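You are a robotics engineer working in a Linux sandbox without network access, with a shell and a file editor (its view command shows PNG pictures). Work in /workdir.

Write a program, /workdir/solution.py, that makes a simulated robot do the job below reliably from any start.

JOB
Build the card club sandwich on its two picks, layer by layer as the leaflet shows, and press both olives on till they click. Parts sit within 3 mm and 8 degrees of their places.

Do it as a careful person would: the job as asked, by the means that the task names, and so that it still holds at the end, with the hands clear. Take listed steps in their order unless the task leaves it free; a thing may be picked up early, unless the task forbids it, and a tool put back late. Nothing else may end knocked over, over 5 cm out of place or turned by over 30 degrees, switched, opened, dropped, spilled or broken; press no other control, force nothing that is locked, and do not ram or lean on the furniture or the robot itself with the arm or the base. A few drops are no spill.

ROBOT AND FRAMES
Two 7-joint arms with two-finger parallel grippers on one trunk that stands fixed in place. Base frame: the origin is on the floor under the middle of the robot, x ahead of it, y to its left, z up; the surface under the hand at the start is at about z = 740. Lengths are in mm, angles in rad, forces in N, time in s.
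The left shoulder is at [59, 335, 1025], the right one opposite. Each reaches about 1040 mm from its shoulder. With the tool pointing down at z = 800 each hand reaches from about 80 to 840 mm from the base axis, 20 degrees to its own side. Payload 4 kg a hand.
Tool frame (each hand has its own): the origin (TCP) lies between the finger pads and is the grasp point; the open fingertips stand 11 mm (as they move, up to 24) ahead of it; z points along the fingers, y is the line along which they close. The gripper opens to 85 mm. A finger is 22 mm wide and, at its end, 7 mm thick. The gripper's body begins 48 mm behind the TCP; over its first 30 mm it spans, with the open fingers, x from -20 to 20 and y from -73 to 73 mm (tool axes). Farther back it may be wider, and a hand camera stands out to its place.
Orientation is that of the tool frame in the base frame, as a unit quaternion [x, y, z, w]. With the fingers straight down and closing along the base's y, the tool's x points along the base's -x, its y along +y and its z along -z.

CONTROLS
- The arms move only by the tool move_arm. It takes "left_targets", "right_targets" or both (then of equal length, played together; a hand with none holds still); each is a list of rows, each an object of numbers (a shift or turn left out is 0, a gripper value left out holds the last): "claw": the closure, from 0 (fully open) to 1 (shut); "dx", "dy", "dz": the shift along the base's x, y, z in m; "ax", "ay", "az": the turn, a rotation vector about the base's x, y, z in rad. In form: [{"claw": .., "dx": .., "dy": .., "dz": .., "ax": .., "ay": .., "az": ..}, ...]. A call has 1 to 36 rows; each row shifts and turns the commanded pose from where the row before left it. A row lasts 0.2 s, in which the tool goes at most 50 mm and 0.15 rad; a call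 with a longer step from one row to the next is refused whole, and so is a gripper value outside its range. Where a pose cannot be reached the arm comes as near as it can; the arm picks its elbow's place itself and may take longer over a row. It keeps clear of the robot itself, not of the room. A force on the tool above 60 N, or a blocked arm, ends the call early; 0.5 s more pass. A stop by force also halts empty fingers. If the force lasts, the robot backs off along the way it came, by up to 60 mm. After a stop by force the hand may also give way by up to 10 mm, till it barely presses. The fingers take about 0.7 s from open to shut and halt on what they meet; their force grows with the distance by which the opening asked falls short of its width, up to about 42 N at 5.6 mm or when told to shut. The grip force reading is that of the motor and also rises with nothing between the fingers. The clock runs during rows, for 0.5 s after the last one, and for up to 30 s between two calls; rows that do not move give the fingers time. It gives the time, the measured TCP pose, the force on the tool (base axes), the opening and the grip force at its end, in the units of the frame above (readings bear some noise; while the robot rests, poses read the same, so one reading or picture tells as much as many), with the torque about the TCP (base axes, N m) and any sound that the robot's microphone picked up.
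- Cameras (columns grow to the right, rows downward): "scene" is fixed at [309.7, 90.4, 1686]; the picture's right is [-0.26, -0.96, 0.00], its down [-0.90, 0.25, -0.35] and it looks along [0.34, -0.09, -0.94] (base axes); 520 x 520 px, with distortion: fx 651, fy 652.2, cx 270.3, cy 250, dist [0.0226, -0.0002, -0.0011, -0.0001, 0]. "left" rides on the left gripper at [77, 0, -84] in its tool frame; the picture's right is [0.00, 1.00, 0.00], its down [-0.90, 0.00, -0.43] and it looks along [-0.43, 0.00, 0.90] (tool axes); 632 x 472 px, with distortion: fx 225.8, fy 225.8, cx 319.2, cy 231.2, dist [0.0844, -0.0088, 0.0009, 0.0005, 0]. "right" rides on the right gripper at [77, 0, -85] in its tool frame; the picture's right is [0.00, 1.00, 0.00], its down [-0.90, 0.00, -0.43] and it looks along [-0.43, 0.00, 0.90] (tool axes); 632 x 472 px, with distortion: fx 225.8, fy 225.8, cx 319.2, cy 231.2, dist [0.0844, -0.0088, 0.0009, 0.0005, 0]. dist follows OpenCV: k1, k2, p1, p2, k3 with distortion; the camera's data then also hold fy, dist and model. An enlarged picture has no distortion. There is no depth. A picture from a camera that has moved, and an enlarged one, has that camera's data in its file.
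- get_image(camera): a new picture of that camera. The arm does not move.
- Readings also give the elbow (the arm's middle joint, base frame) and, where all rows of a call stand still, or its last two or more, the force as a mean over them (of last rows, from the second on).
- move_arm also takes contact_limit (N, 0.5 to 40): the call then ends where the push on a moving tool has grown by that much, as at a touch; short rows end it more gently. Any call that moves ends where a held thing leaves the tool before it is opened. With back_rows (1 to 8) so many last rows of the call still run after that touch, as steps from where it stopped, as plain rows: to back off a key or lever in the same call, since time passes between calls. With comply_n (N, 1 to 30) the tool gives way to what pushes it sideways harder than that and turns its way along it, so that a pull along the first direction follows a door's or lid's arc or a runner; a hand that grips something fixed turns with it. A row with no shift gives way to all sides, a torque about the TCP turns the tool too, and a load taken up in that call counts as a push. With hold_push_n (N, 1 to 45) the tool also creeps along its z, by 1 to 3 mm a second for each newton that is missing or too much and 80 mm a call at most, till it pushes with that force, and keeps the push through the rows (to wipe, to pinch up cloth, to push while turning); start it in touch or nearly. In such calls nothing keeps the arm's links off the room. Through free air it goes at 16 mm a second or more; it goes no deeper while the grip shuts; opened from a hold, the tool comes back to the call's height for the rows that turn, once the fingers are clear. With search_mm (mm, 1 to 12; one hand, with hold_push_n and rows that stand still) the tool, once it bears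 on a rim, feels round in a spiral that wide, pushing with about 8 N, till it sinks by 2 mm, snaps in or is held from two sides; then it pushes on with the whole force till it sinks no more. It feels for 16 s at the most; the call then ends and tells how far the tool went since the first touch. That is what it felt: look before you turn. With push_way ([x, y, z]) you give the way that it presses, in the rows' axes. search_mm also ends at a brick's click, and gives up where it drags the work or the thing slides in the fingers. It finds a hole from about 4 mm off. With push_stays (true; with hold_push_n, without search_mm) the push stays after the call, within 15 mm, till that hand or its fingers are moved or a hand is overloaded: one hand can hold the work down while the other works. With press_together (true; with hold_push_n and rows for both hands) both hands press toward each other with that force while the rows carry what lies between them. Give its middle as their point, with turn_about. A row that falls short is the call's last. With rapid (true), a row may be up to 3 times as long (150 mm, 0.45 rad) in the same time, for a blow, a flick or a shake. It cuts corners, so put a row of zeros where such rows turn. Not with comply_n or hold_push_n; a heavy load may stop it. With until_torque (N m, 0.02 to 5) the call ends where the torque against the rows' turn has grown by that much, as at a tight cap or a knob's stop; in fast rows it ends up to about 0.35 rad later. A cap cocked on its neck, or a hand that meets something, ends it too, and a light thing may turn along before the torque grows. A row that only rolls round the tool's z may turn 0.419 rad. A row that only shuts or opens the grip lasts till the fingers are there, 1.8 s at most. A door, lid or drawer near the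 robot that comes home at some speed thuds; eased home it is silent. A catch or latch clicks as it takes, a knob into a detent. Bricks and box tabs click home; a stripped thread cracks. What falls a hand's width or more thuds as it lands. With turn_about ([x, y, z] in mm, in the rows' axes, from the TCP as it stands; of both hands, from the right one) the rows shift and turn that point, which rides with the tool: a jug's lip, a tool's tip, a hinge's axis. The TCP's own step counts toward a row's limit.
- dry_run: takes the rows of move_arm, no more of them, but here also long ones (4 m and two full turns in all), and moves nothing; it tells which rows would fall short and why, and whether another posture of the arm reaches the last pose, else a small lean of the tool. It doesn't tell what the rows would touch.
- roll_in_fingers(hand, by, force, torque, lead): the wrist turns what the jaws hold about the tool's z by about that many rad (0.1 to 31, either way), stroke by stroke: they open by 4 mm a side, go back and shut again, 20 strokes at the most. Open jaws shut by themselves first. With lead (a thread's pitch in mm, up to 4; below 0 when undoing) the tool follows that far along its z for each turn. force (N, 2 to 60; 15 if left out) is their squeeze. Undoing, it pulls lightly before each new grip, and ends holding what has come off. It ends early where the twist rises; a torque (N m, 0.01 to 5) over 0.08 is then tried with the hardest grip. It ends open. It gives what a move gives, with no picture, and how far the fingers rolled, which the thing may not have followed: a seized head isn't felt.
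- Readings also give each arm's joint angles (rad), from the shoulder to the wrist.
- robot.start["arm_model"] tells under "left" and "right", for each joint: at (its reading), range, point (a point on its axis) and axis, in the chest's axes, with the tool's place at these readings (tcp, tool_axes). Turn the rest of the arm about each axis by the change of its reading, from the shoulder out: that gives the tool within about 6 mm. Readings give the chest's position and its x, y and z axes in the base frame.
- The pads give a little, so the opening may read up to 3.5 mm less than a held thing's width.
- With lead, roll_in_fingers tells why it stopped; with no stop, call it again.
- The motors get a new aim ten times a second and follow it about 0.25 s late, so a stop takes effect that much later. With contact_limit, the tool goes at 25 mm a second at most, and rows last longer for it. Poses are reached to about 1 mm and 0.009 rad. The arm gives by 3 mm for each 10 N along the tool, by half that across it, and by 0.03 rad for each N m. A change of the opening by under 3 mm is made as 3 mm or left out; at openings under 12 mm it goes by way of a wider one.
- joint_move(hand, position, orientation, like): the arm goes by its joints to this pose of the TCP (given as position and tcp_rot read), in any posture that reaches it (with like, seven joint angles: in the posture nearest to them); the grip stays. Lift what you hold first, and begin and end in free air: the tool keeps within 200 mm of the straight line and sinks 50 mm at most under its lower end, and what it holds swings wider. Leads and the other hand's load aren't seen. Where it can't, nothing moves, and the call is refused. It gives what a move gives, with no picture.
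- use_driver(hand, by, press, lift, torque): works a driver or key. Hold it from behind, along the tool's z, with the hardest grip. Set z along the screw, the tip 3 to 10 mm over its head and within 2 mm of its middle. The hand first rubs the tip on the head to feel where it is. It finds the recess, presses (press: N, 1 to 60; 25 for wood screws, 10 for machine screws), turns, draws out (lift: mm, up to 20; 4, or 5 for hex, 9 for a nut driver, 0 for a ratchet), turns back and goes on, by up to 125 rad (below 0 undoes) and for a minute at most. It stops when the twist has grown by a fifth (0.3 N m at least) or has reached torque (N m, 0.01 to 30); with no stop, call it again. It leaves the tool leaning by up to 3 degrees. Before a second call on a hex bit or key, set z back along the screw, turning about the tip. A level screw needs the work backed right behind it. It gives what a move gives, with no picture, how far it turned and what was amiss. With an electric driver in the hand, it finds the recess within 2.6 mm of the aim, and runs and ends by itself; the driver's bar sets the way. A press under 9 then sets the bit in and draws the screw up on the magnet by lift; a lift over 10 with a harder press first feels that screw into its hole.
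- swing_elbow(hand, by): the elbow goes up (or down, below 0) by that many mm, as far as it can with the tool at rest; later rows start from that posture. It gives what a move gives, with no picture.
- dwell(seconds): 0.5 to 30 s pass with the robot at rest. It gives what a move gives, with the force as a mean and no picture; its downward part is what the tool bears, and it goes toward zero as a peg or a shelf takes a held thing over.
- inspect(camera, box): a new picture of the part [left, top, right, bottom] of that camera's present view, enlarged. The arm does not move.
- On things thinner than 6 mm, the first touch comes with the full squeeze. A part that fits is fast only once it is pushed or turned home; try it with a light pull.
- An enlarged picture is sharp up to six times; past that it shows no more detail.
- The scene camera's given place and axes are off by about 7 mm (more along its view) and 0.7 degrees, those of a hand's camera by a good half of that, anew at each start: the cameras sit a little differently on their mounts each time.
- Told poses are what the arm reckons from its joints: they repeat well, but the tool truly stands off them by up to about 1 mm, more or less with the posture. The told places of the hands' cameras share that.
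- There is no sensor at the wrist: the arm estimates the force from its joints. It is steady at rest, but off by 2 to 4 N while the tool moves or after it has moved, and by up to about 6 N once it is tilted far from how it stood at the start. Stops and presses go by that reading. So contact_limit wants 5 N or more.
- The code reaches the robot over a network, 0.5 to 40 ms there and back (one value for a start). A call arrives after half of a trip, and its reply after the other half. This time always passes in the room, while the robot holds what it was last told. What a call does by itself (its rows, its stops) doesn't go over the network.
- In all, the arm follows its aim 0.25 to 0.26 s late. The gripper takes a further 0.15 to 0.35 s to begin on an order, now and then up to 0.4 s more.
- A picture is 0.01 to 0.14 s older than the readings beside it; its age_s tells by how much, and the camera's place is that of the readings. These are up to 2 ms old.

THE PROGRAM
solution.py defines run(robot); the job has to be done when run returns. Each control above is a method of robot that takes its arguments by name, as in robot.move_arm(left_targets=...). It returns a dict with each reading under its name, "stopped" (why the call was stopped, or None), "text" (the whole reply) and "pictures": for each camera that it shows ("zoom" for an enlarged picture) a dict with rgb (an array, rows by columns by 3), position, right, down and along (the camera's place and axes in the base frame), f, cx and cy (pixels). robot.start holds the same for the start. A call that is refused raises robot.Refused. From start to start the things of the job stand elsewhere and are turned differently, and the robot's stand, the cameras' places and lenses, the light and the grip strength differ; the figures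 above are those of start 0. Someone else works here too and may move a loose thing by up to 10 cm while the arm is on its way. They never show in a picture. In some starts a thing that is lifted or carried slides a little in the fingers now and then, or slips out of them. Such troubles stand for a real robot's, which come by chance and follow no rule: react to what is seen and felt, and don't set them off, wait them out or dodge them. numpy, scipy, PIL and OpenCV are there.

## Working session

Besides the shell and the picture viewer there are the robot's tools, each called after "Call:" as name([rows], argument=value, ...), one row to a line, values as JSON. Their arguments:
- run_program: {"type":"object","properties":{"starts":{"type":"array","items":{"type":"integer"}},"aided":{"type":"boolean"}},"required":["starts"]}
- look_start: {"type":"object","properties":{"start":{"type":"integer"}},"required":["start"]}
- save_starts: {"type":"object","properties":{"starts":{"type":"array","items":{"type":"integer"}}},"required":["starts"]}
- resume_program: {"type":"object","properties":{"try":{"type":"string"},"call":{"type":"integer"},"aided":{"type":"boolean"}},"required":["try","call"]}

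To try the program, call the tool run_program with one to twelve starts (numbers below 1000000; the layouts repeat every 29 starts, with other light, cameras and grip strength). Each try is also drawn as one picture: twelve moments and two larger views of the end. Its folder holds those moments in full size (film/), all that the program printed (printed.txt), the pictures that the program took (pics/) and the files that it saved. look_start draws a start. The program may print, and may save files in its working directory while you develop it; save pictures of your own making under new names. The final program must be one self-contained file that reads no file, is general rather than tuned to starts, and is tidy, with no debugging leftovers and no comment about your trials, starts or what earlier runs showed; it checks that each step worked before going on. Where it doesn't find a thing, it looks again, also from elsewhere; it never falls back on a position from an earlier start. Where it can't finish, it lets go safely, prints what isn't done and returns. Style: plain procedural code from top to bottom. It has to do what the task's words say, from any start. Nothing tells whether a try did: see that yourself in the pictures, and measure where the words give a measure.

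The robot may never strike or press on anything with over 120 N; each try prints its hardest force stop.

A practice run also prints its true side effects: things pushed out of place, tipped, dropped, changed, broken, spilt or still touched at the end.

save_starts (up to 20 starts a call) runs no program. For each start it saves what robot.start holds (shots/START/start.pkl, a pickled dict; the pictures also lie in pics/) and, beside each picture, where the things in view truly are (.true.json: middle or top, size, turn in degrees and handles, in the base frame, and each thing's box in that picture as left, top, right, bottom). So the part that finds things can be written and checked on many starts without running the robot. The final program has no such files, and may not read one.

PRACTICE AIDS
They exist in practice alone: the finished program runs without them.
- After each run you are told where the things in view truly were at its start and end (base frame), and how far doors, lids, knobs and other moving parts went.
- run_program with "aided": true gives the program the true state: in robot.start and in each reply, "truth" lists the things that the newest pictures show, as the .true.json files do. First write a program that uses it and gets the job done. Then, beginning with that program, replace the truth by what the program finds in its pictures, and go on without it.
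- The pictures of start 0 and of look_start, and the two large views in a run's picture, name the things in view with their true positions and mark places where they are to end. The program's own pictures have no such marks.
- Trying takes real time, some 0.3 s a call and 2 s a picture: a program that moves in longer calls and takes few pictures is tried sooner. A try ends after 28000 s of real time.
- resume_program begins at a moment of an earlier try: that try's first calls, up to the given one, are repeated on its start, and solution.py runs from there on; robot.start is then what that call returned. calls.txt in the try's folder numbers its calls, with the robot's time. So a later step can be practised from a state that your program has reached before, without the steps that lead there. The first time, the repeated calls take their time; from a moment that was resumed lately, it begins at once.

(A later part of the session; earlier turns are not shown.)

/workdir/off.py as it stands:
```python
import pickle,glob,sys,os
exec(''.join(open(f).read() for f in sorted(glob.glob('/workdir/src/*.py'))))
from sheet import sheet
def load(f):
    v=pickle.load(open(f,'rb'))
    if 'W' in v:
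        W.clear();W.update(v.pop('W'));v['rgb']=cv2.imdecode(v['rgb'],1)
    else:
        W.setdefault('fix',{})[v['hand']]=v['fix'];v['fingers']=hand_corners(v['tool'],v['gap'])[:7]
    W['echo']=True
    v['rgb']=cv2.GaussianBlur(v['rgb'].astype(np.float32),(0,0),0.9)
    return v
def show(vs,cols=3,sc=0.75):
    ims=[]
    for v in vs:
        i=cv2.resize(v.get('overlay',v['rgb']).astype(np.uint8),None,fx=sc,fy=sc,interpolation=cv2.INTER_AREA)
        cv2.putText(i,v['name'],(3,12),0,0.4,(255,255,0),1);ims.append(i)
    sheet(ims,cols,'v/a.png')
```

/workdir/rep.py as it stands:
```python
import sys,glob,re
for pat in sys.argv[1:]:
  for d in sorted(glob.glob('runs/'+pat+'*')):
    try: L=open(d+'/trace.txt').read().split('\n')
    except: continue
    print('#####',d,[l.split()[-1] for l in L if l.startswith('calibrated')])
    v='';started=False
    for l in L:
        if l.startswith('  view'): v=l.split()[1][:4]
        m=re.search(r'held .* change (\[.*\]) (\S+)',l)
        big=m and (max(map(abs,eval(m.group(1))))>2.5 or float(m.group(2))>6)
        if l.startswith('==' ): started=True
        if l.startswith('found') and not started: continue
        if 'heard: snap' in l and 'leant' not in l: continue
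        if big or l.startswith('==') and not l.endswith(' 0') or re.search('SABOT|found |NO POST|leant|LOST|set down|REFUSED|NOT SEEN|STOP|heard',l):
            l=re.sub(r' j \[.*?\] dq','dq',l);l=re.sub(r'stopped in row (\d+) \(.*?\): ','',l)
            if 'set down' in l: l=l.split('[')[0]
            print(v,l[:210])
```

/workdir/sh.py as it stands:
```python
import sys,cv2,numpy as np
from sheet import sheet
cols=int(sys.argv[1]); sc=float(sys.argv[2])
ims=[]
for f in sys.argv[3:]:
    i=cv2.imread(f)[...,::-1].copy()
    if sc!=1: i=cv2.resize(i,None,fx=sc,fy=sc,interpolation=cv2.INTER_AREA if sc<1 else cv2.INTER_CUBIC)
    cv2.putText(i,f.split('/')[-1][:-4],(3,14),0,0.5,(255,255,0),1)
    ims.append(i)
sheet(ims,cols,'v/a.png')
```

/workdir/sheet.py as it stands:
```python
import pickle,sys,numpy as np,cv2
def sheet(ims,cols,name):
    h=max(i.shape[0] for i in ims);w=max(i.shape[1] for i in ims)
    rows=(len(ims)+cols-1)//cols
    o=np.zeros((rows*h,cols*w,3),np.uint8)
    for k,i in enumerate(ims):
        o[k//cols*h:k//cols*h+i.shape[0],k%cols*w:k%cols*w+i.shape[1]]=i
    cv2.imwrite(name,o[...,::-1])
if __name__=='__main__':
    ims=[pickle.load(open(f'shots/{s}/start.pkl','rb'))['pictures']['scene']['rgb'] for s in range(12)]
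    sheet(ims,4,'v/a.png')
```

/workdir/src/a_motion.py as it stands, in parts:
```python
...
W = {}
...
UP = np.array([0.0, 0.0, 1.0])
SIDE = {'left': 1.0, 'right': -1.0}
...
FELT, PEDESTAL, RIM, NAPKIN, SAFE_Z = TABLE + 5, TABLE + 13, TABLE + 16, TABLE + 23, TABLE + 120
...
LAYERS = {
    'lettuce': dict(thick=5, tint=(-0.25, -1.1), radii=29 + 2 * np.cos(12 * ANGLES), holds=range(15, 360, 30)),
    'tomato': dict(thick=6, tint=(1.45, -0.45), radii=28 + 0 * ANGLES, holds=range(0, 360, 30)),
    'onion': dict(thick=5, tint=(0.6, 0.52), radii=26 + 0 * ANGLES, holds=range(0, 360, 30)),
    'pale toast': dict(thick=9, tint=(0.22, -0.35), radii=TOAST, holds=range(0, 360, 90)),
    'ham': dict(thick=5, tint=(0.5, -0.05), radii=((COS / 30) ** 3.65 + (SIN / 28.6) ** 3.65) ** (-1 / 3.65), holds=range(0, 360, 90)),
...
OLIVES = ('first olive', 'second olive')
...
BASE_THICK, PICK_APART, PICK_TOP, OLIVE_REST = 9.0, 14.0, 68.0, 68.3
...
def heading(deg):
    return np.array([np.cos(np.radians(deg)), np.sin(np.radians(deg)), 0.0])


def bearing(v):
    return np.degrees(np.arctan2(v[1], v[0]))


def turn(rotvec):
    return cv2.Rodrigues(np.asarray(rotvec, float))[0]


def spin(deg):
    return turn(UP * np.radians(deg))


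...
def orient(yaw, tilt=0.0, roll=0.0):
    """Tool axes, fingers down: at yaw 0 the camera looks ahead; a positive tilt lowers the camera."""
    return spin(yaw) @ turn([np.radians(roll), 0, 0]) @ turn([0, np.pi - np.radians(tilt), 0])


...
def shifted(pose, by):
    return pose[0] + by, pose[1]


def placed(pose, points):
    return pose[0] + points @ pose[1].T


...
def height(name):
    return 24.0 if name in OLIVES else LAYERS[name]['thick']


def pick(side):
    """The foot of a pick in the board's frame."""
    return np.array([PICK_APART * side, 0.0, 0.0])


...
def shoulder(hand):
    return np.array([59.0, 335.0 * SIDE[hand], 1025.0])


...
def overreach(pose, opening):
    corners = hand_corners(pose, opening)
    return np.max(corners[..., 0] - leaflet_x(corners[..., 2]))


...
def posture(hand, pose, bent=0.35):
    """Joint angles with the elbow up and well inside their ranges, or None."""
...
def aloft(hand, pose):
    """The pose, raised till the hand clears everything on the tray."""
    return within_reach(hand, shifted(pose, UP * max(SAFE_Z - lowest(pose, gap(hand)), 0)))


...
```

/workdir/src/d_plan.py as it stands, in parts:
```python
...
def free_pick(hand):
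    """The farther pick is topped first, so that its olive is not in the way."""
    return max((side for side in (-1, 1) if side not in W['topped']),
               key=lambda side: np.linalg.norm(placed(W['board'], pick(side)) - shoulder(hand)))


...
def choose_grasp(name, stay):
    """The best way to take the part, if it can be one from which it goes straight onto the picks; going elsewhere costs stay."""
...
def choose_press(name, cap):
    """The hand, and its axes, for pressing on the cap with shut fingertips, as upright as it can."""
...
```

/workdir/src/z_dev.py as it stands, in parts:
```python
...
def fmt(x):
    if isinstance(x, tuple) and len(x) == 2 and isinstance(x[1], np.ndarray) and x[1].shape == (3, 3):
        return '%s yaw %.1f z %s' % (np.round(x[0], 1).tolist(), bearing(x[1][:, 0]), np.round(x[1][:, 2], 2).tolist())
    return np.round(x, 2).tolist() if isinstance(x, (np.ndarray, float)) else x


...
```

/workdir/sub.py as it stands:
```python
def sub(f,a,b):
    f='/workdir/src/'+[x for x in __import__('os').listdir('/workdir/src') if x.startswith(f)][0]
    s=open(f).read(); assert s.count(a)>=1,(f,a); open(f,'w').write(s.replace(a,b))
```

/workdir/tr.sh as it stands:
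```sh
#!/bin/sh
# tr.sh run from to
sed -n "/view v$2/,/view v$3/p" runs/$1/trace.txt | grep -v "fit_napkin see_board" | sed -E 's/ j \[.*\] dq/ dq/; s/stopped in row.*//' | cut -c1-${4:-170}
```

```bash
cd /workdir && cp -r src src_022 && python3 rep.py 022 | grep -v "^v... == .* 1$\|set down" | cut -c1-200; du -sh runs; df -h . | tail -1
```

```text
##### runs/022_start32 ['0.34', '0.46']
##### runs/022_start33 ['0.25', '0.3']
v080   held second olive [-1.0, 0.5, 17.9] yaw -123.3 z [0.89, -0.44, -0.14] change [-1.38, 0.52, 0.07] 19.77
##### runs/022_start34 ['0.48', '0.49']
v076   t=418.4 move r [650.1, 9.0, 833.3] err [0.6, -0.0, 3.6] F [1.0, -2.4, -0.3] gap 17.6 43.7  STOP the force on the tool changed by as much as was asked; the commanded pose now lies on the row's l
v080   held second olive [-0.6, 0.2, 18.1] yaw -49.0 z [-0.8, 0.04, -0.6] change [4.74, 0.23, 0.57] 51.54
##### runs/022_start35 ['42.74', '0.25', '0.22']
##### runs/022_start36 ['13.51', '0.52', '0.22']
v078   held first olive [2.4, 0.5, 17.1] yaw -79.5 z [-0.97, 0.01, -0.25] change [2.35, 0.51, -0.65] 46.09
##### runs/022_start37 ['0.96', '0.31']
v033   held tomato [-5.1, 0.6, 8.0] yaw 31.2 z [0.03, 0.0, -1.0] change [-5.3, 0.62, -4.64] 1.75
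##### runs/022_start38 ['0.27', '0.34']
##### runs/022_start39 ['0.3', '0.42']
##### runs/022_start40 ['0.46', '0.68']
v074 found first olive [749.2, -229.9, 753.9] yaw 35.6 z [-0.58, 0.81, 0.0]
##### runs/022_start41 ['0.56', '0.49']
v072   t=381.1 move r [631.0, -23.6, 833.6] err [-0.3, 0.3, 1.8] F [1.8, -0.2, 2.0] gap 18.5 28.0  STOP the force on the tool changed by as much as was asked; the commanded pose now lies on the row's 
##### runs/022_start42 ['0.29', '0.19']
v078   held second olive [-4.1, -1.2, 16.1] yaw 30.7 z [0.52, -0.85, -0.02] change [0.14, -1.24, -0.65] 8.57
##### runs/022_start43 ['0.44', '0.3']
v082   t=447.7 move r [647.0, -71.2, 832.7] err [1.5, 0.5, 33.5] F [0.2, 0.4, 1.2] gap 0.0 22.5  STOP the force on the tool changed by as much as was asked; the commanded pose now lies on the row's li
v084   t=458.1 move r [647.1, -70.8, 832.8] err [2.4, 0.3, 33.2] F [-0.2, -0.2, 2.6] gap 0.0 22.9  STOP the force on the tool changed by as much as was asked; the commanded pose now lies on the row's 
4.1G	runs
/dev/vda        252G  5.6G   76G   7% /
```

```bash
cd /workdir && ./tr.sh 022_start43 080 099 230 | grep -v "fit_tray\|fit see_layer\| cross " | head -40; d=runs/022_start43; python3 sh.py 4 0.6 $d/v081*.jpg $d/v082*.jpg $d/v084*.jpg $d/v086*.jpg
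```

```text
  view v080_slide_on
    fit fit_olive see_threaded [647.4, -71.0, 836.8] yaw 60.0 z [0.0, 0.01, 1.0] moved [-0.26, 0.35, -0.29] hit 73 / 78
    threaded second olive 0.94 [-0.26, 0.35, -0.29] 0.47
  t=430.4 move r [651.7, -85.6, 839.5] err [-0.5, 0.1, -0.3] F [3.9, 0.9, 4.2] gap 17.7 29.2   
  t=431.9 claw r [651.3, -85.5, 839.4] err [0.0, 0.0, 0.0] F [4.2, 1.1, 4.0] gap 26.5 0.0   
  t=433.6 move r [651.3, -85.5, 926.9] err [0.4, -0.3, 0.6] F [4.4, 0.0, 3.9] gap 26.5 0.0   
  t=434.8 claw r [651.7, -85.7, 927.1] err [0.0, 0.0, 0.0] F [4.5, 0.5, 4.0] gap 0.0 23.8   
  view v081_press
    fit fit_napkin fit_board [647.0, -57.2, 763.7] yaw -89.8 z [-0.0, 0.0, 1.0] moved [0.0, 0.0, 0.0] hit 100 / 100
  view v082_press
    fit fit_olive see_threaded [647.6, -70.1, 833.0] yaw 0.0 z [-0.01, 0.01, 1.0] moved [0.56, 1.09, 0.94] hit 96 / 96
    threaded second olive 1.0 [0.56, 1.09, 0.94] 0.74
  t=442.9 move r [647.0, -71.2, 879.8] err [0.4, -0.3, -0.6] F [0.4, 0.0, 1.5] gap 0.0 22.8   
  t=444.2 move r [647.0, -71.2, 870.8] err [0.5, -0.7, 0.2] F [0.5, -0.4, -0.6] gap 0.0 23.8   
  t=447.7 move r [647.0, -71.2, 832.7] err [1.5, 0.5, 33.5] F [0.2, 0.4, 1.2] gap 0.0 22.5  STOP 
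  t=449.4 move r [647.0, -71.2, 894.8] err [-1.1, -1.2, -0.4] F [-0.3, 0.3, 0.2] gap 0.0 23.4   
  t=450.2 claw r [645.8, -72.4, 894.0] err [0.0, 0.0, 0.0] F [-0.3, 0.1, 0.2] gap 0.0 23.5   
  view v083_press
    fit fit_napkin fit_board [647.1, -56.8, 763.8] yaw -89.8 z [-0.0, 0.0, 1.0] moved [0.0, 0.0, 0.0] hit 101 / 101
  view v084_press
    fit fit_olive see_threaded [647.8, -69.4, 832.3] yaw -0.0 z [0.05, 0.05, 1.0] moved [0.65, 1.4, 0.26] hit 96 / 96
    threaded second olive 1.0 [0.65, 1.4, 0.26] 3.91
  t=453.0 move r [647.1, -70.8, 879.9] err [0.2, 0.0, 0.3] F [0.5, -0.5, -0.1] gap 0.0 23.2   
  t=454.5 move r [647.1, -70.8, 870.9] err [0.6, 0.9, 0.0] F [0.1, 0.1, 0.4] gap 0.0 23.4   
  t=458.1 move r [647.1, -70.8, 832.8] err [2.4, 0.3, 33.2] F [-0.2, -0.2, 2.6] gap 0.0 22.9  STOP 
  t=459.8 move r [647.1, -70.8, 894.9] err [-1.6, -0.5, -0.7] F [-0.7, -0.3, 0.9] gap 0.0 23.2   
  t=460.6 claw r [645.4, -71.3, 893.7] err [0.0, 0.0, 0.0] F [-0.7, -0.4, 0.8] gap 0.0 23.2   
  view v085_press
    fit fit_napkin fit_board [646.9, -56.9, 763.6] yaw -89.8 z [-0.0, 0.0, 1.0] moved [0.0, 0.0, 0.0] hit 101 / 101
  view v086_press
    fit fit_olive see_threaded [647.6, -69.6, 832.4] yaw 0.0 z [-0.0, 0.01, 1.0] moved [0.59, 1.33, 0.54] hit 96 / 96
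    threaded second olive 1.0 [0.59, 1.33, 0.54] 0.73
  t=463.4 move r [647.0, -70.9, 879.7] err [0.0, -0.5, 0.0] F [0.4, 0.6, 0.2] gap 0.0 23.4   
  t=464.9 move r [647.0, -70.9, 870.7] err [0.2, 0.0, -0.4] F [1.0, 0.0, 0.5] gap 0.0 23.8   
  t=468.6 move r [647.0, -70.9, 824.8] err [0.8, 0.2, 40.9] F [-0.3, -0.2, 3.5] gap 0.0 19.3  STOP 
  t=470.6 move r [647.0, -70.9, 900.7] err [-0.2, 0.3, -0.9] F [1.5, 0.9, -0.4] gap 0.0 23.9   
```

View /workdir/v/a.png

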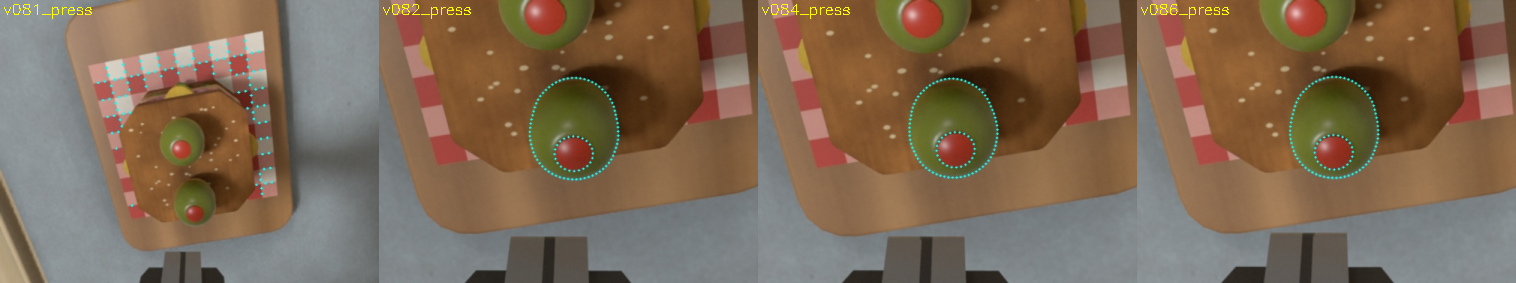

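```bash
cd /workdir && python3 - <<'EOF'
from sub import sub
sub('e_', "for limit in (27, 27, 33, 40):", "for limit in (28, 34, 40, 40):")
EOF
ls shots | tr '\n' ' '; ls shots/3 shots/3/pics; python3 - <<'EOF'
import json,glob
f=sorted(glob.glob('/workdir/shots/3/pics/*scene*.true.json'))[0]
for t in json.load(open(f)): print(t) if 'leaflet' in str(t) else None
EOF
```

```text
0 1 10 11 12 13 14 15 16 17 18 19 2 20 21 22 23 24 25 26 27 28 29 3 30 31 32 33 34 35 36 37 38 39 4 5 6 7 8 9 shots/3:
pics
start.pkl

shots/3/pics:
000_left.json
000_left.png
000_left.true.json
000_right.json
000_right.png
000_right.true.json
000_scene.json
000_scene.png
000_scene.true.json
```

```bash
cd /workdir && cat > t10.py <<'EOF'
import cv2,glob,numpy as np
from sheet import sheet
ims=[]
for d in sorted(glob.glob('runs/02[012]_start*'))[:20]:
    f=sorted(glob.glob(d+'/film/*'))
    im=cv2.imread(f[0])[...,::-1]
    h,w=im.shape[:2]
    c=im[int(h*0.1):int(h*0.7),0:int(w*0.5)]
    c=cv2.resize(np.ascontiguousarray(c),(290,348),interpolation=cv2.INTER_CUBIC); cv2.putText(c,d[9:],(3,12),0,0.4,(255,255,0),1); ims.append(c)
print(f[:3],im.shape)
sheet(ims[:15],5,'v/a.png')
EOF
python3 t10.py
```

```text
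['runs/022_start42/film/00_0s.png', 'runs/022_start42/film/01_28s.png', 'runs/022_start42/film/02_49s.png'] (400, 640, 3)
```

View /workdir/v/a.png

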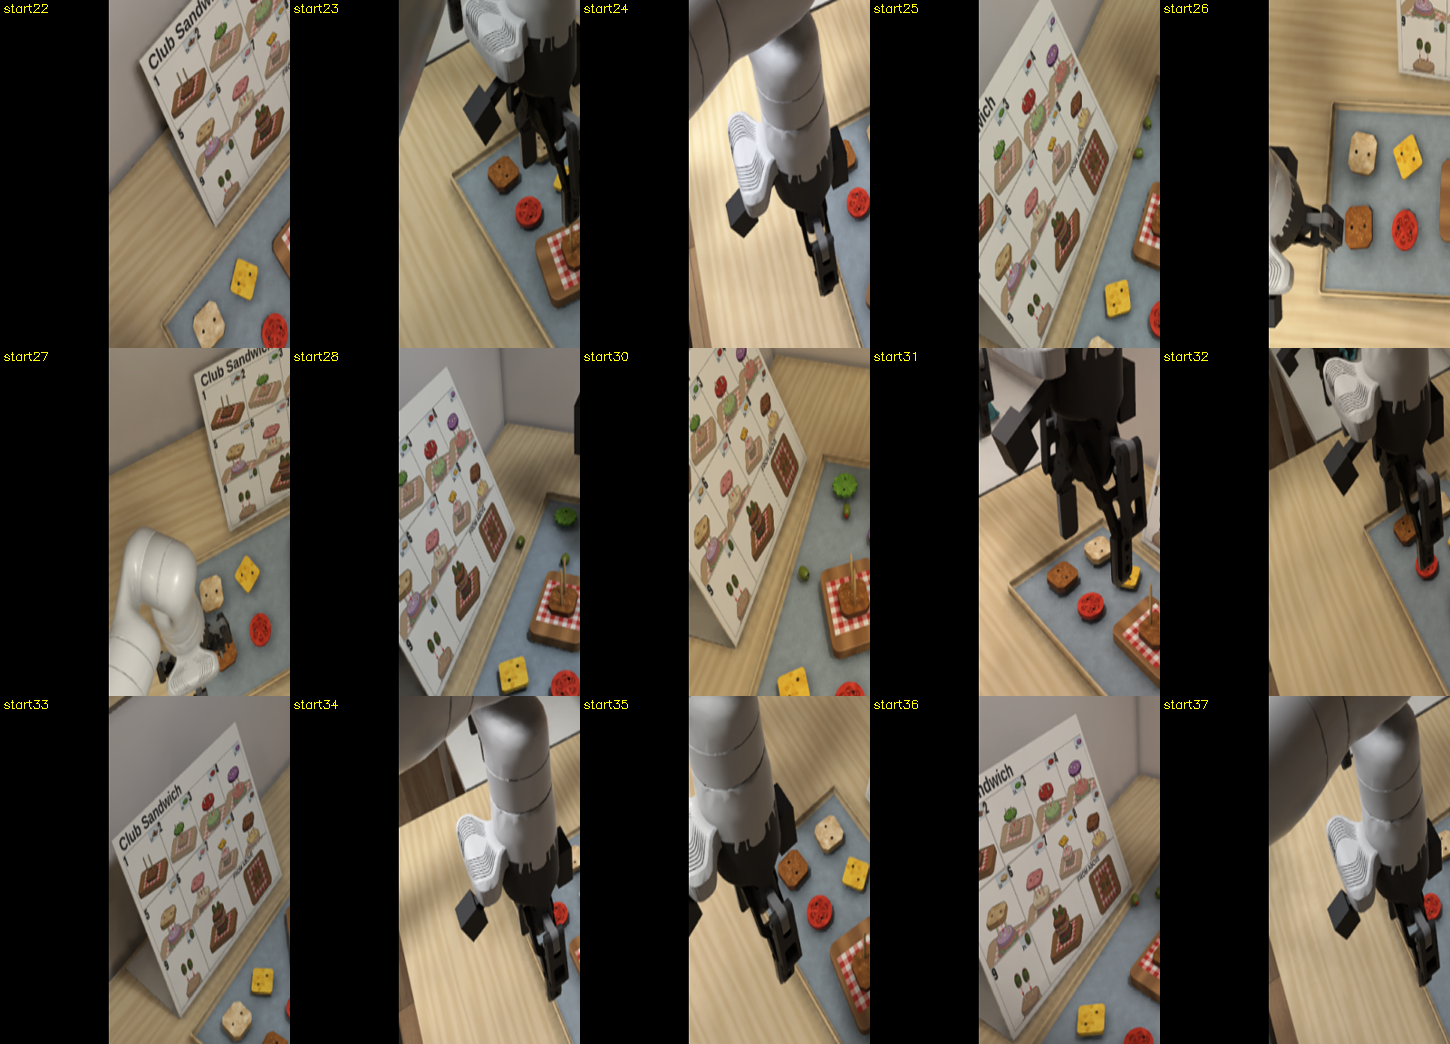

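```bash
cd /workdir && grep -h "^calibrated" runs/0[12]*/trace.txt | awk '{print $3}' | sort | uniq -c; cat > t11.py <<'EOF'
exec(open('off.py').read())
log=lambda *a:None
v=load(glob.glob('runs/022_start40/v025*.pkl')[0]); parts0=dict(W['parts']); print(fmt(W['tray']),list(parts0))
W['reading']['left_finger_gap']=W['reading']['right_finger_gap']=85
for tx,ty in ((695,10),(645,-165)):
  for bx in (-70,0,70):
    for by in (-100,0,100):
        W['tray']=np.array([tx,ty,FELT]),np.eye(3); W['board']=np.array([tx+bx,ty+by,NAPKIN]),spin(-90); W['stack']=9; W['topped']=[]
        out_=[]
        for hand in SIDE:
            n=0
            for lean, way, yaw in ((20, 0, 70), (20, 0, 180), (40, 55, 180), (40, -55, 180), (20, 0, 290)):
                middle = W['board'][0]; out = bearing(middle - shoulder(hand))
                R = turn(-heading(out + way + 90) * np.radians(lean)) @ orient(out + yaw * SIDE[hand])
                g=aloft(hand, (middle - R[:, 2] * (125 + lean), R))
                n+= posture(hand,g,0.0) is not None
                if overreach(g,85)>0: out_.append('over')
            out_.append(n)
        d=np.array([tx-693,ty+9,0]); W['parts']={k:shifted(p,d) for k,p in parts0.items()}; W['pedestals']={k:p[0] for k,p in W['parts'].items() if k in LAYERS}
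        costs=[]
        def log(*a):
            if a[0]=='  grasp': costs.append(round(float(min(a[2],999))))
        for name in list(LAYERS)+list(OLIVES):
            choose_grasp(name,0)
            W['parts'].pop(name)
            if name in LAYERS: W['stack']+=height(name)
            else:
                side=free_pick('right'); pr=choose_press(name,placed(W['board'],pick(side)+UP*(OLIVE_REST+12))); W['topped'].append(side)
                costs.append(pr and '%s%d'%(pr[0][0],np.degrees(np.arccos(-pr[1][2,2]))))
        print(tx+bx,ty+by,out_,costs,flush=True)
EOF
timeout 550 python3 t11.py
```

```text
     96 6
[693.5, -9.0, 745.0] yaw 0.1 z [0.0, 0.0, 1.0] ['tomato', 'pale toast', 'cheese', 'seeded toast', 'lettuce', 'onion', 'ham']Traceback (most recent call last):
  File "/workdir/t11.py", line 24, in <module>
    choose_grasp(name,0)
    ~~~~~~~~~~~~^^^^^^^^
  File "<string>", line 845, in choose_grasp
KeyError: 'first olive'
```

```bash
cd /workdir && cat build.sh && wc -l src/*.py && cat src/a_motion.py src/b_camera.py
```

```text
#!/bin/sh
cd /workdir
if [ "$1" = final ]; then cat src/[a-e]_*.py | grep -v '#DEV' > solution.py; else cat src/[a-e]_*.py src/z_dev.py > solution.py; fi
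python3 -m py_compile solution.py && wc -l solution.py
  311 src/a_motion.py
  164 src/b_camera.py
  227 src/c_see.py
  197 src/d_plan.py
  358 src/e_job.py
   70 src/z_dev.py
 1327 total
"""Builds the card club sandwich on its two picks and presses the olives on.

A pose is a pair (point, axes) in mm. What the robot knows of the room is kept in W.
"""
import functools

import cv2
import numpy as np
from scipy.optimize import least_squares
from scipy.spatial.transform import Rotation as Rot

W = {}

# The robot.
UP = np.array([0.0, 0.0, 1.0])
SIDE = {'left': 1.0, 'right': -1.0}
UPPER_ARM, FOREARM, WRIST, REACH = 420.8, 314.4, 309.5, 722.0
CORNERS = np.array([[x, y, z] for x in (-1, 1) for y in (-1, 1) for z in (-1, 1)], float)

# Heights above the floor, and half sizes.
TABLE = 740.0
FELT, PEDESTAL, RIM, NAPKIN, SAFE_Z = TABLE + 5, TABLE + 13, TABLE + 16, TABLE + 23, TABLE + 120
TRAY_OUT, TRAY_IN, BOARD, CELL = np.array([140.0, 330.0]), np.array([129.0, 319.0]), np.array([75.0, 57.5]), 9.6

# The parts. A tint is (log red/green, log blue/green) against the felt; holds are the angles to grip at.
ANGLES = np.radians(np.arange(0, 360, 3.75))
RING = np.column_stack([np.cos(ANGLES), np.sin(ANGLES), 0 * ANGLES])
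COS, SIN = np.abs(RING[:, 0]), np.abs(RING[:, 1])
TOAST = np.minimum(29 / np.maximum(COS, SIN), 48 / (COS + SIN))
LAYERS = {
    'lettuce': dict(thick=5, tint=(-0.25, -1.1), radii=29 + 2 * np.cos(12 * ANGLES), holds=range(15, 360, 30)),
    'tomato': dict(thick=6, tint=(1.45, -0.45), radii=28 + 0 * ANGLES, holds=range(0, 360, 30)),
    'onion': dict(thick=5, tint=(0.6, 0.52), radii=26 + 0 * ANGLES, holds=range(0, 360, 30)),
    'pale toast': dict(thick=9, tint=(0.22, -0.35), radii=TOAST, holds=range(0, 360, 90)),
    'ham': dict(thick=5, tint=(0.5, -0.05), radii=((COS / 30) ** 3.65 + (SIN / 28.6) ** 3.65) ** (-1 / 3.65), holds=range(0, 360, 90)),
    'cheese': dict(thick=5, tint=(0.3, -1.2), radii=np.minimum(36.1 / (COS + SIN), 33.5), holds=range(45, 360, 90)),
    'seeded toast': dict(thick=9, tint=(0.55, -0.85), radii=TOAST, holds=range(0, 360, 90)),
}
OLIVES = ('first olive', 'second olive')
OLIVE_TINT, CAP_TINT = (-0.05, -1.05), (1.45, -0.35)
BASE_THICK, PICK_APART, PICK_TOP, OLIVE_REST = 9.0, 14.0, 68.0, 68.3

# The share of an outline that has to show for a thing to count as seen, and for the search to end.
SEEN, SURE = 0.6, 0.85

# Round parts as (height, radius).
OLIVE = ((-12, 5.8), (-9, 7.95), (-6, 8.7), (0, 9.0), (3, 8.95), (6, 8.45), (9, 6.8), (10.7, 5.0), (12, 3.7))
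CAP = ((11.7, 3.7), (12.4, 3.2), (12.95, 1.85), (13.15, 0.1))
PICK = ((0, 2.5), (PICK_TOP - 6, 2.5), (PICK_TOP, 0.7))


# ---------------------------------------------------------------- geometry

def unit(v):
    return np.asarray(v, float) / np.linalg.norm(v)


def heading(deg):
    return np.array([np.cos(np.radians(deg)), np.sin(np.radians(deg)), 0.0])


def bearing(v):
    return np.degrees(np.arctan2(v[1], v[0]))


def turn(rotvec):
    return cv2.Rodrigues(np.asarray(rotvec, float))[0]


def spin(deg):
    return turn(UP * np.radians(deg))


def swing(a, b):
    """The least turn that takes direction a to direction b."""
    axis = np.cross(a, b) + 1e-9 * np.cross(a, (0.6, 0.8, 0.1))
    return turn(unit(axis) * np.arccos(np.clip(a @ b, -1, 1)))


def apart(R, Q):
    return np.degrees(np.arccos(np.clip((np.trace(R.T @ Q) - 1) / 2, -1, 1)))


def orient(yaw, tilt=0.0, roll=0.0):
    """Tool axes, fingers down: at yaw 0 the camera looks ahead; a positive tilt lowers the camera."""
    return spin(yaw) @ turn([np.radians(roll), 0, 0]) @ turn([0, np.pi - np.radians(tilt), 0])


def chain(a, b):
    return a[0] + a[1] @ b[0], a[1] @ b[1]


def invert(pose):
    return -pose[0] @ pose[1], pose[1].T


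def shifted(pose, by):
    return pose[0] + by, pose[1]


def placed(pose, points):
    return pose[0] + points @ pose[1].T


def revolve(profile, every=3):
    return np.vstack([RING[::every] * r + UP * z for z, r in profile])


def rectangle(half, step):
    """Points along a rectangle's sides and the sides' directions."""
    corners = np.array([[1, -1, 0], [1, 1, 0], [-1, 1, 0], [-1, -1, 0]]) * np.r_[half, 0]
    sides = [np.linspace(a, b, int(np.linalg.norm(b - a) / step), endpoint=False) for a, b in zip(corners, np.roll(corners, -1, 0))]
    return np.vstack(sides), np.vstack([np.tile(unit(s[1] - s[0]), (len(s), 1)) for s in sides])


def body(name):
    """Points on a part's surface, in its own frame."""
    if name in OLIVES:
        return revolve(OLIVE + CAP, 6)
    rim, half = RING * LAYERS[name]['radii'][:, None], UP * LAYERS[name]['thick'] / 2
    return np.vstack([rim + half, rim - half, rim[::6] / 2 + half])


def height(name):
    return 24.0 if name in OLIVES else LAYERS[name]['thick']


def pick(side):
    """The foot of a pick in the board's frame."""
    return np.array([PICK_APART * side, 0.0, 0.0])


# ---------------------------------------------------------------- the arms

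def shoulder(hand):
    return np.array([59.0, 335.0 * SIDE[hand], 1025.0])


def tool(hand):
    r = W['reading']
    return np.array(r[hand + '_position'], float), Rot.from_quat(r[hand + '_tcp_rot']).as_matrix()


def gap(hand):
    return W['reading'][hand + '_finger_gap']


def joints(hand):
    return np.array(W['reading'][hand + '_joint angles'])


def tip_z(opening):
    """How far the fingertips stand ahead of the TCP."""
    return 24.0 - 0.93 * (57.15 - np.sqrt(57.15 ** 2 - (opening / 2 - 5.0) ** 2))


def hand_boxes(opening):
    """Middles and half sizes of boxes round the hand: six for the fingers, then body, wrist and camera."""
    g, t = opening / 2, tip_z(opening)
    finger = [[-11, 11, g, g + 7, t - 38, t], [-11, 11, g, g + 13.5, t - 40, t - 7], [-20, 20, min(g, 0.7 * g + 2.7), g + 33, -50, t - 39]]
    b = np.array(finger + [[x0, x1, -y1, -y0, z0, z1] for x0, x1, y0, y1, z0, z1 in finger] +
                 [[-22, 22, -75, 75, -75, -47], [-44, 44, -44, 44, -150, -92], [-54, 54, -56, 56, -360, -136],
                  [36, 107, -20, 20, -124, -77], [-63, -25, -22, 22, -130, -77], [0, 86, -52, 52, -168, -127]], float)
    return (b[:, 0::2] + b[:, 1::2]) / 2, (b[:, 1::2] - b[:, 0::2]) / 2


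def hand_corners(pose, opening):
    mid, half = hand_boxes(opening)
    return placed(pose, mid[:, None] + half[:, None] * CORNERS)


def lowest(pose, opening):
    return hand_corners(pose, opening)[..., 2].min()


def leaflet_x(z):
    """How near the leaflet, which leans back behind the tray, may be at that height."""
    return W['tray'][0][0] + TRAY_OUT[0] + 22 + 0.7 * (z - TABLE)


def overreach(pose, opening):
    corners = hand_corners(pose, opening)
    return np.max(corners[..., 0] - leaflet_x(corners[..., 2]))


def joint_pair(roll, bend):
    return turn([0, 0, roll]) @ turn([0, bend, 0])


def forward(hand, q):
    s = SIDE[hand]
    upper = joint_pair(-s * q[0], q[1])
    fore = upper @ joint_pair(s * q[2], q[3])
    R = fore @ joint_pair(s * q[4], q[5]) @ joint_pair(s * q[6] + np.pi, 0)
    return shoulder(hand) + UPPER_ARM * upper[:, 2] + FOREARM * fore[:, 2] + WRIST * R[:, 2], R


def arm_span(hand, pose):
    return pose[0] - WRIST * pose[1][:, 2] - shoulder(hand)


def posture(hand, pose, bent=0.35):
    """Joint angles with the elbow up and well inside their ranges, or None."""
    s, arm = SIDE[hand], arm_span(hand, pose)
    d = np.linalg.norm(arm)
    if not 320 < d < REACH:
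        return None
    along = (d * d + UPPER_ARM ** 2 - FOREARM ** 2) / (2 * d)
    high = unit(UP - arm * arm[2] / d ** 2)
    wide = s * np.cross(high, arm / d)
    for swivel in (0.0, 0.45, 0.8, -0.3):
        elbow = arm / d * along + np.sqrt(UPPER_ARM ** 2 - along ** 2) * (np.cos(swivel) * high + np.sin(swivel) * wide)
        q = [-s * np.arctan2(elbow[1], elbow[0]), np.arccos(elbow[2] / UPPER_ARM)]
        upper = joint_pair(-s * q[0], q[1])
        f = upper.T @ (arm - elbow) / FOREARM
        q += [s * np.arctan2(f[1], f[0]), np.arccos(f[2])]
        M = (upper @ joint_pair(s * q[2], q[3])).T @ pose[1] * (-1, -1, 1)
        for b in ((1, -1) if M[0, 2] > 0 else (-1, 1)):
            wrist = [s * np.arctan2(b * M[1, 2], b * M[0, 2]), b * np.arccos(np.clip(M[2, 2], -1, 1)),
                     s * np.arctan2(b * M[2, 1], -b * M[2, 0])]
            if elbow[0] > 60 and abs(wrist[0]) < 2.3 and bent < abs(wrist[1]) < 1.85 and abs(wrist[2]) < 2.7:
                return np.array(q + wrist)
    return None


def within_reach(hand, pose):
    """The pose, drawn back toward the shoulder if it is too far."""
    arm = arm_span(hand, pose)
    over = np.hypot(arm[0], arm[1]) - np.sqrt((REACH - 1) ** 2 - arm[2] ** 2)
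    return shifted(pose, -max(over, 0) * heading(bearing(arm)))


def aloft(hand, pose):
    """The pose, raised till the hand clears everything on the tray."""
    return within_reach(hand, shifted(pose, UP * max(SAFE_Z - lowest(pose, gap(hand)), 0)))


def stands_at(hand, pose, within):
    return np.linalg.norm(tool(hand)[0] - pose[0]) < within and apart(tool(hand)[1], pose[1]) < within


def move(robot, hand, goal, step=20.0, **options):
    """A straight move; False if it was stopped or fell short."""
    p, R = tool(hand)
    d, w = goal[0] - p, Rot.from_matrix(goal[1] @ R.T).as_rotvec()
    n = min(int(max(np.linalg.norm(d) / step, np.linalg.norm(w) / 0.1)) + 1, 35)
    row = dict(zip(('dx', 'dy', 'dz', 'ax', 'ay', 'az'), map(float, np.r_[d / 1000, w] / n)))
    W['reading'] = robot.move_arm(**{hand + '_targets': [row] * n + [{'dx': 0.0}]}, **options)
    trace(hand, goal[0], W['reading'])  #DEV
    W['clicked'] |= any(sound in W['reading']['text'] for sound in ('snap', 'click'))
    return not W['reading']['stopped'] and stands_at(hand, goal, 6)


def claw(robot, hand, opening):
    W['reading'] = robot.move_arm(**{hand + '_targets': [{'claw': float(np.clip(1 - opening / 85, 0, 1))}]})
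    trace(hand, tool(hand)[0], W['reading'])  #DEV


def rise(robot, hand):
    if lowest(tool(hand), gap(hand)) < SAFE_Z - 4:
        move(robot, hand, aloft(hand, tool(hand)))
    return lowest(tool(hand), gap(hand)) > SAFE_Z - 12


def in_the_clear(hand, pose):
    """The pose, raised over the tray and drawn back from the leaflet."""
    pose = aloft(hand, shifted(pose, UP * 10))
    return shifted(pose, (-max(overreach(pose, gap(hand)) + 20, 0), 0, 0))


def cross(robot, hand, goal, like, splits=3):
    """A move by the joints into the posture nearest to like, in halves where the hand would dip or swing out."""
    path = [forward(hand, q) for q in np.linspace(joints(hand), like, 9)]
    path = [shifted(pose, by) for pose, by in zip(path, np.linspace(tool(hand)[0] - path[0][0], goal[0] - path[-1][0], 9))]
    if splits and any(lowest(pose, gap(hand)) < SAFE_Z - 10 or overreach(pose, gap(hand)) > 0 for pose in path[1:-1]):
        return (cross(robot, hand, in_the_clear(hand, path[4]), (joints(hand) + like) / 2, splits - 1) and
                cross(robot, hand, goal, like, splits - 1))
    try:
        W['reading'] = robot.joint_move(hand=hand, position=goal[0].tolist(), like=like.tolist(),
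                                        orientation=Rot.from_matrix(goal[1]).as_quat().tolist())
        trace(hand, goal[0], W['reading'], like)  #DEV
        return not W['reading']['stopped']
    except robot.Refused:
        log('REFUSED', hand, goal[0], like, joints(hand), sys.exc_info()[1])  #DEV
        line = np.linspace(tool(hand)[0], goal[0], 9)
        for i in (2, 4, 6):
            move(robot, hand, in_the_clear(hand, (line[i], path[i][1])))
        return move(robot, hand, goal)


def travel(robot, hand, goal):
    """Up, across above everything on the tray, and gently down again; the other hand makes room first."""
    for other in W['busy'] - {hand}:
        park(robot, other)
    W['busy'].add(hand)
    over = aloft(hand, goal)
    like = posture(hand, over)
    like = posture(hand, over, 0.0) if like is None else like
    if like is None:  #DEV
        log('NO POSTURE', hand, over)  #DEV
    if like is None or not rise(robot, hand) or not cross(robot, hand, over, like):
        return False
    return np.linalg.norm(over[0] - goal[0]) < 2 or move(robot, hand, goal, contact_limit=8)


def park(robot, hand):
    busy, W['busy'] = W['busy'] - {hand}, set()
    for _ in range(3):
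        if travel(robot, hand, (np.array([430.0, 470.0 * SIDE[hand], 1000.0]), orient(180))):
            break
    W['busy'] = busy


# ---------------------------------------------------------------- the hands' cameras

def told_pose(pic):
    axes = np.column_stack([pic['right'], pic['down'], pic['along']])
    return np.array(pic['position'], float), Rot.from_matrix(axes).as_matrix()


def picture(robot, hand, point, radius):
    """An enlarged picture of the ball of that radius round the point."""
    f, cx, cy, height, width = W['lens'][hand]
    x, y, z = placed(invert(chain(tool(hand), W['mount'][hand])), point) - W['fix'][hand][:3]
    z = max(z, 20.0)
    h = np.clip(f * radius * np.sqrt(x * x + y * y + z * z) / z ** 2, height / 12, height / 2)
    w = h * width / height
    u, v = np.clip(cx + f * x / z, w, width - w), np.clip(cy + f * y / z, h, height - h)
    pic = robot.inspect(camera=hand, box=[int(round(a)) for a in (u - w, v - h, u + w, v + h)])['pictures']['zoom']
    view = dict(hand=hand, rgb=cv2.GaussianBlur(pic['rgb'].astype(np.float32), (0, 0), 0.9), f=pic['f'],
                mid=np.array([pic['cx'], pic['cy']]), told=told_pose(pic), fingers=hand_corners(tool(hand), gap(hand))[:7])
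    keep(view, pic)  #DEV
    return view


def camera(view, fix=None):
    """The camera's pose, corrected for how it sits on its mount."""
    fix = W['fix'][view['hand']] if fix is None else fix
    return chain(view['told'], (fix[:3], turn(fix[3:])))


def project(view, points, fix=None):
    c, C = camera(view, fix)
    q = (points - c) @ C
    return view['mid'] + view['f'] * q[..., :2] / np.maximum(q[..., 2:], 1.0)


def colours(view, pixels):
    return cv2.remap(view['rgb'], pixels.astype(np.float32), None, cv2.INTER_LINEAR)


def flatten(view, plane, half, step=1.0):
    """The picture as it falls on a square of the plane, and that square's points."""
    a = np.arange(-half, half + step / 2, step)
    grid = plane[0] + a[None, :, None] * plane[1][:, 0] + a[:, None, None] * plane[1][:, 1]
    return colours(view, project(view, grid)), grid


def tints(rgb):
    light = np.log(rgb + 4)
    return light[..., ::2] - light[..., 1:2]


def likeness(view, rgb, tint):
    """Near 1 where the colour has that tint, whatever the light."""
    d, size = tints(rgb) - W['felt'][view['hand']] - tint, np.hypot(*tint)
    depth, hue = d @ tint / size, d @ (-tint[1], tint[0]) / size
    return np.exp(-0.5 * (depth / (0.1 + 0.28 * size)) ** 2 - 0.5 * (hue / (0.08 + 0.1 * size)) ** 2).astype(np.float32)


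def disc(radius):
    a = np.arange(-int(radius), int(radius) + 1)
    return (np.hypot(a, a[:, None]) <= radius).astype(np.uint8)


def disc_mean(image, radius):
    return cv2.filter2D(image, -1, disc(radius) / disc(radius).sum(), borderType=cv2.BORDER_CONSTANT)


def peaks(score, least, spacing, count):
    """The highest points of a map as (row, column), some way apart."""
    score, found = score.astype(np.float32), []
    while len(found) < count and score.max() > least:
        found.append(np.unravel_index(score.argmax(), score.shape))
        cv2.circle(score, (int(found[-1][1]), int(found[-1][0])), spacing, float(least), -1)
    return found


def best_match(feature, grid, pattern, size, yaws):
    """The level pose at which pattern(x, y) matches the feature map best."""
    step = np.linalg.norm(grid[0, 1] - grid[0, 0])
    a = step * np.arange(-int(size / step), int(size / step) + 1)
    points = np.dstack(np.meshgrid(a, a))
    best = (-np.inf, None)
    for yaw in yaws:
        kernel = pattern(*np.moveaxis(points @ spin(yaw)[:2, :2], 2, 0)).astype(np.float32)
        score = cv2.filter2D(feature.astype(np.float32), -1, kernel, borderType=cv2.BORDER_CONSTANT)
        if score.max() > best[0]:
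            best = score.max(), (grid[np.unravel_index(score.argmax(), score.shape)], spin(yaw))
    return best[1]


def fill_hull(mask, pixels):
    return cv2.fillConvexPoly(mask, cv2.convexHull(np.round(pixels).astype(np.int32)), 1)


def in_sight(view, pixels, solids):
    """Which pixels lie in the picture and behind neither the fingers nor one of the solids."""
    mask = np.pad(np.zeros(np.array(view['rgb'].shape[:2]) - 16, np.uint8), 8, constant_values=1)
    for solid in list(view['fingers']) + list(solids):
        fill_hull(mask, project(view, solid))
    u, v = np.clip(np.round(pixels).astype(int), 0, np.array(mask.shape[::-1]) - 1).T
    return mask[v, u] == 0


def find_edges(view, pixels, across, reach, change):
    """How far along across the clearest edge lies; change, unless None, tells how the colour has to change there."""
    t = np.arange(-int(reach) - 3, int(reach) + 4)
    profile = colours(view, np.clip(pixels[:, None] + across[:, None] * t[:, None], 0, np.array(view['rgb'].shape[1::-1]) - 1))
    d = (profile[:, 2:] - profile[:, :-2]) / (profile.mean((1, 2)) + 12)[:, None, None]
    grey = d.mean(2, keepdims=True)
    g = np.linalg.norm(2.5 * (d - grey) + 0.6 * grey, axis=2) if change is None else (d * change[:, None]).sum(2)
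    crest = (g[:, 1:-1] >= g[:, :-2]) & (g[:, 1:-1] >= g[:, 2:])
    i, rows = np.argmax(g[:, 1:-1] * crest * np.exp(-0.7 * (t[2:-2] / (reach + 1)) ** 2), 1), np.arange(len(g))
    a, b, c = g[rows, i], g[rows, i + 1], g[rows, i + 2]
    return t[i + 2] + np.clip(0.5 * (a - c) / np.minimum(a - 2 * b + c, -1e-6), -1, 1), crest[rows, i] & (b > 0.06)


def refine(view, edges, guess, doubt, reaches, solids=()):
    """Fits a thing's edges to the picture, from a guess that is in doubt by so much (mm and degrees, on its own axes).

    edges(eye) gives points and tangents in the thing's frame, and the change of colour toward each
    tangent's left. The result holds the pose, the points, which of them were in sight and which of these lie on an edge of the picture.
    """
    doubt = np.array(doubt, float) * np.repeat([1, np.pi / 180], 3)
    pose_at = lambda x: chain(guess, (x[:3] * doubt[:3], turn(x[3:] * doubt[3:])))
    x = np.zeros(6)
    for reach in reaches:
        pose = pose_at(x)
        eye = placed(invert(pose), camera(view)[0])
        points, tangents, change = edges(eye)
        scale = view['f'] / np.linalg.norm(eye)
        pixels = project(view, placed(pose, points))
        along = project(view, placed(pose, points + 0.2 * tangents)) - pixels
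        across = along[:, ::-1] * (1, -1) / (np.linalg.norm(along, axis=1, keepdims=True) + 1e-9)
        seen = in_sight(view, pixels, solids)
        offset, found = find_edges(view, pixels, across, reach * scale, change)
        found &= seen
        marks = pixels + across * offset[:, None]
        miss = lambda x: ((project(view, placed(pose_at(x), points)) - marks) * across).sum(1) / scale
        soft = 0.15 + 0.2 * reach
        for _ in range(3):
            weight = found / (0.45 * (1 + (miss(x) / soft) ** 2) ** (0.25 if _ == 0 else 0.6))
            x = least_squares(lambda x: np.r_[miss(x) * weight, x], x, method='lm', max_nfev=30).x
    hit = found & (np.abs(miss(x)) < max(0.35, 0.7 / scale))
    fit = dict(pose=pose_at(x), points=points, seen=seen, hit=hit, marks=marks, across=across, view=view)
    note(fit, guess)  #DEV
    return fit


def share(fit, which=slice(None), least=12):
    """The share of the points in sight that lie on an edge."""
    return fit['hit'][which].sum() / max(fit['seen'][which].sum(), least)


def silhouette(vertices, eye, count):
    """Points and tangents along the outline of a convex solid as the eye sees it."""
    q = (vertices - eye) @ swing(UP, unit(eye - vertices.mean(0)))
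    flat = (1000 * q[:, :2] / q[:, 2:]).astype(np.float32)
    loop = cv2.convexHull(flat, returnPoints=False)[:, 0]
    loop = np.r_[loop, loop[0]]
    length = np.r_[0, np.cumsum(np.linalg.norm(np.diff(flat[loop], axis=0), axis=1))]
    at = np.interp((np.arange(count) + 0.5) / count * length[-1], length, np.arange(len(loop)))
    start, side = vertices[loop[at.astype(int)]], np.diff(vertices[loop], axis=0)[at.astype(int)]
    return start + side * (at % 1)[:, None], side / np.linalg.norm(side, axis=1, keepdims=True)
```

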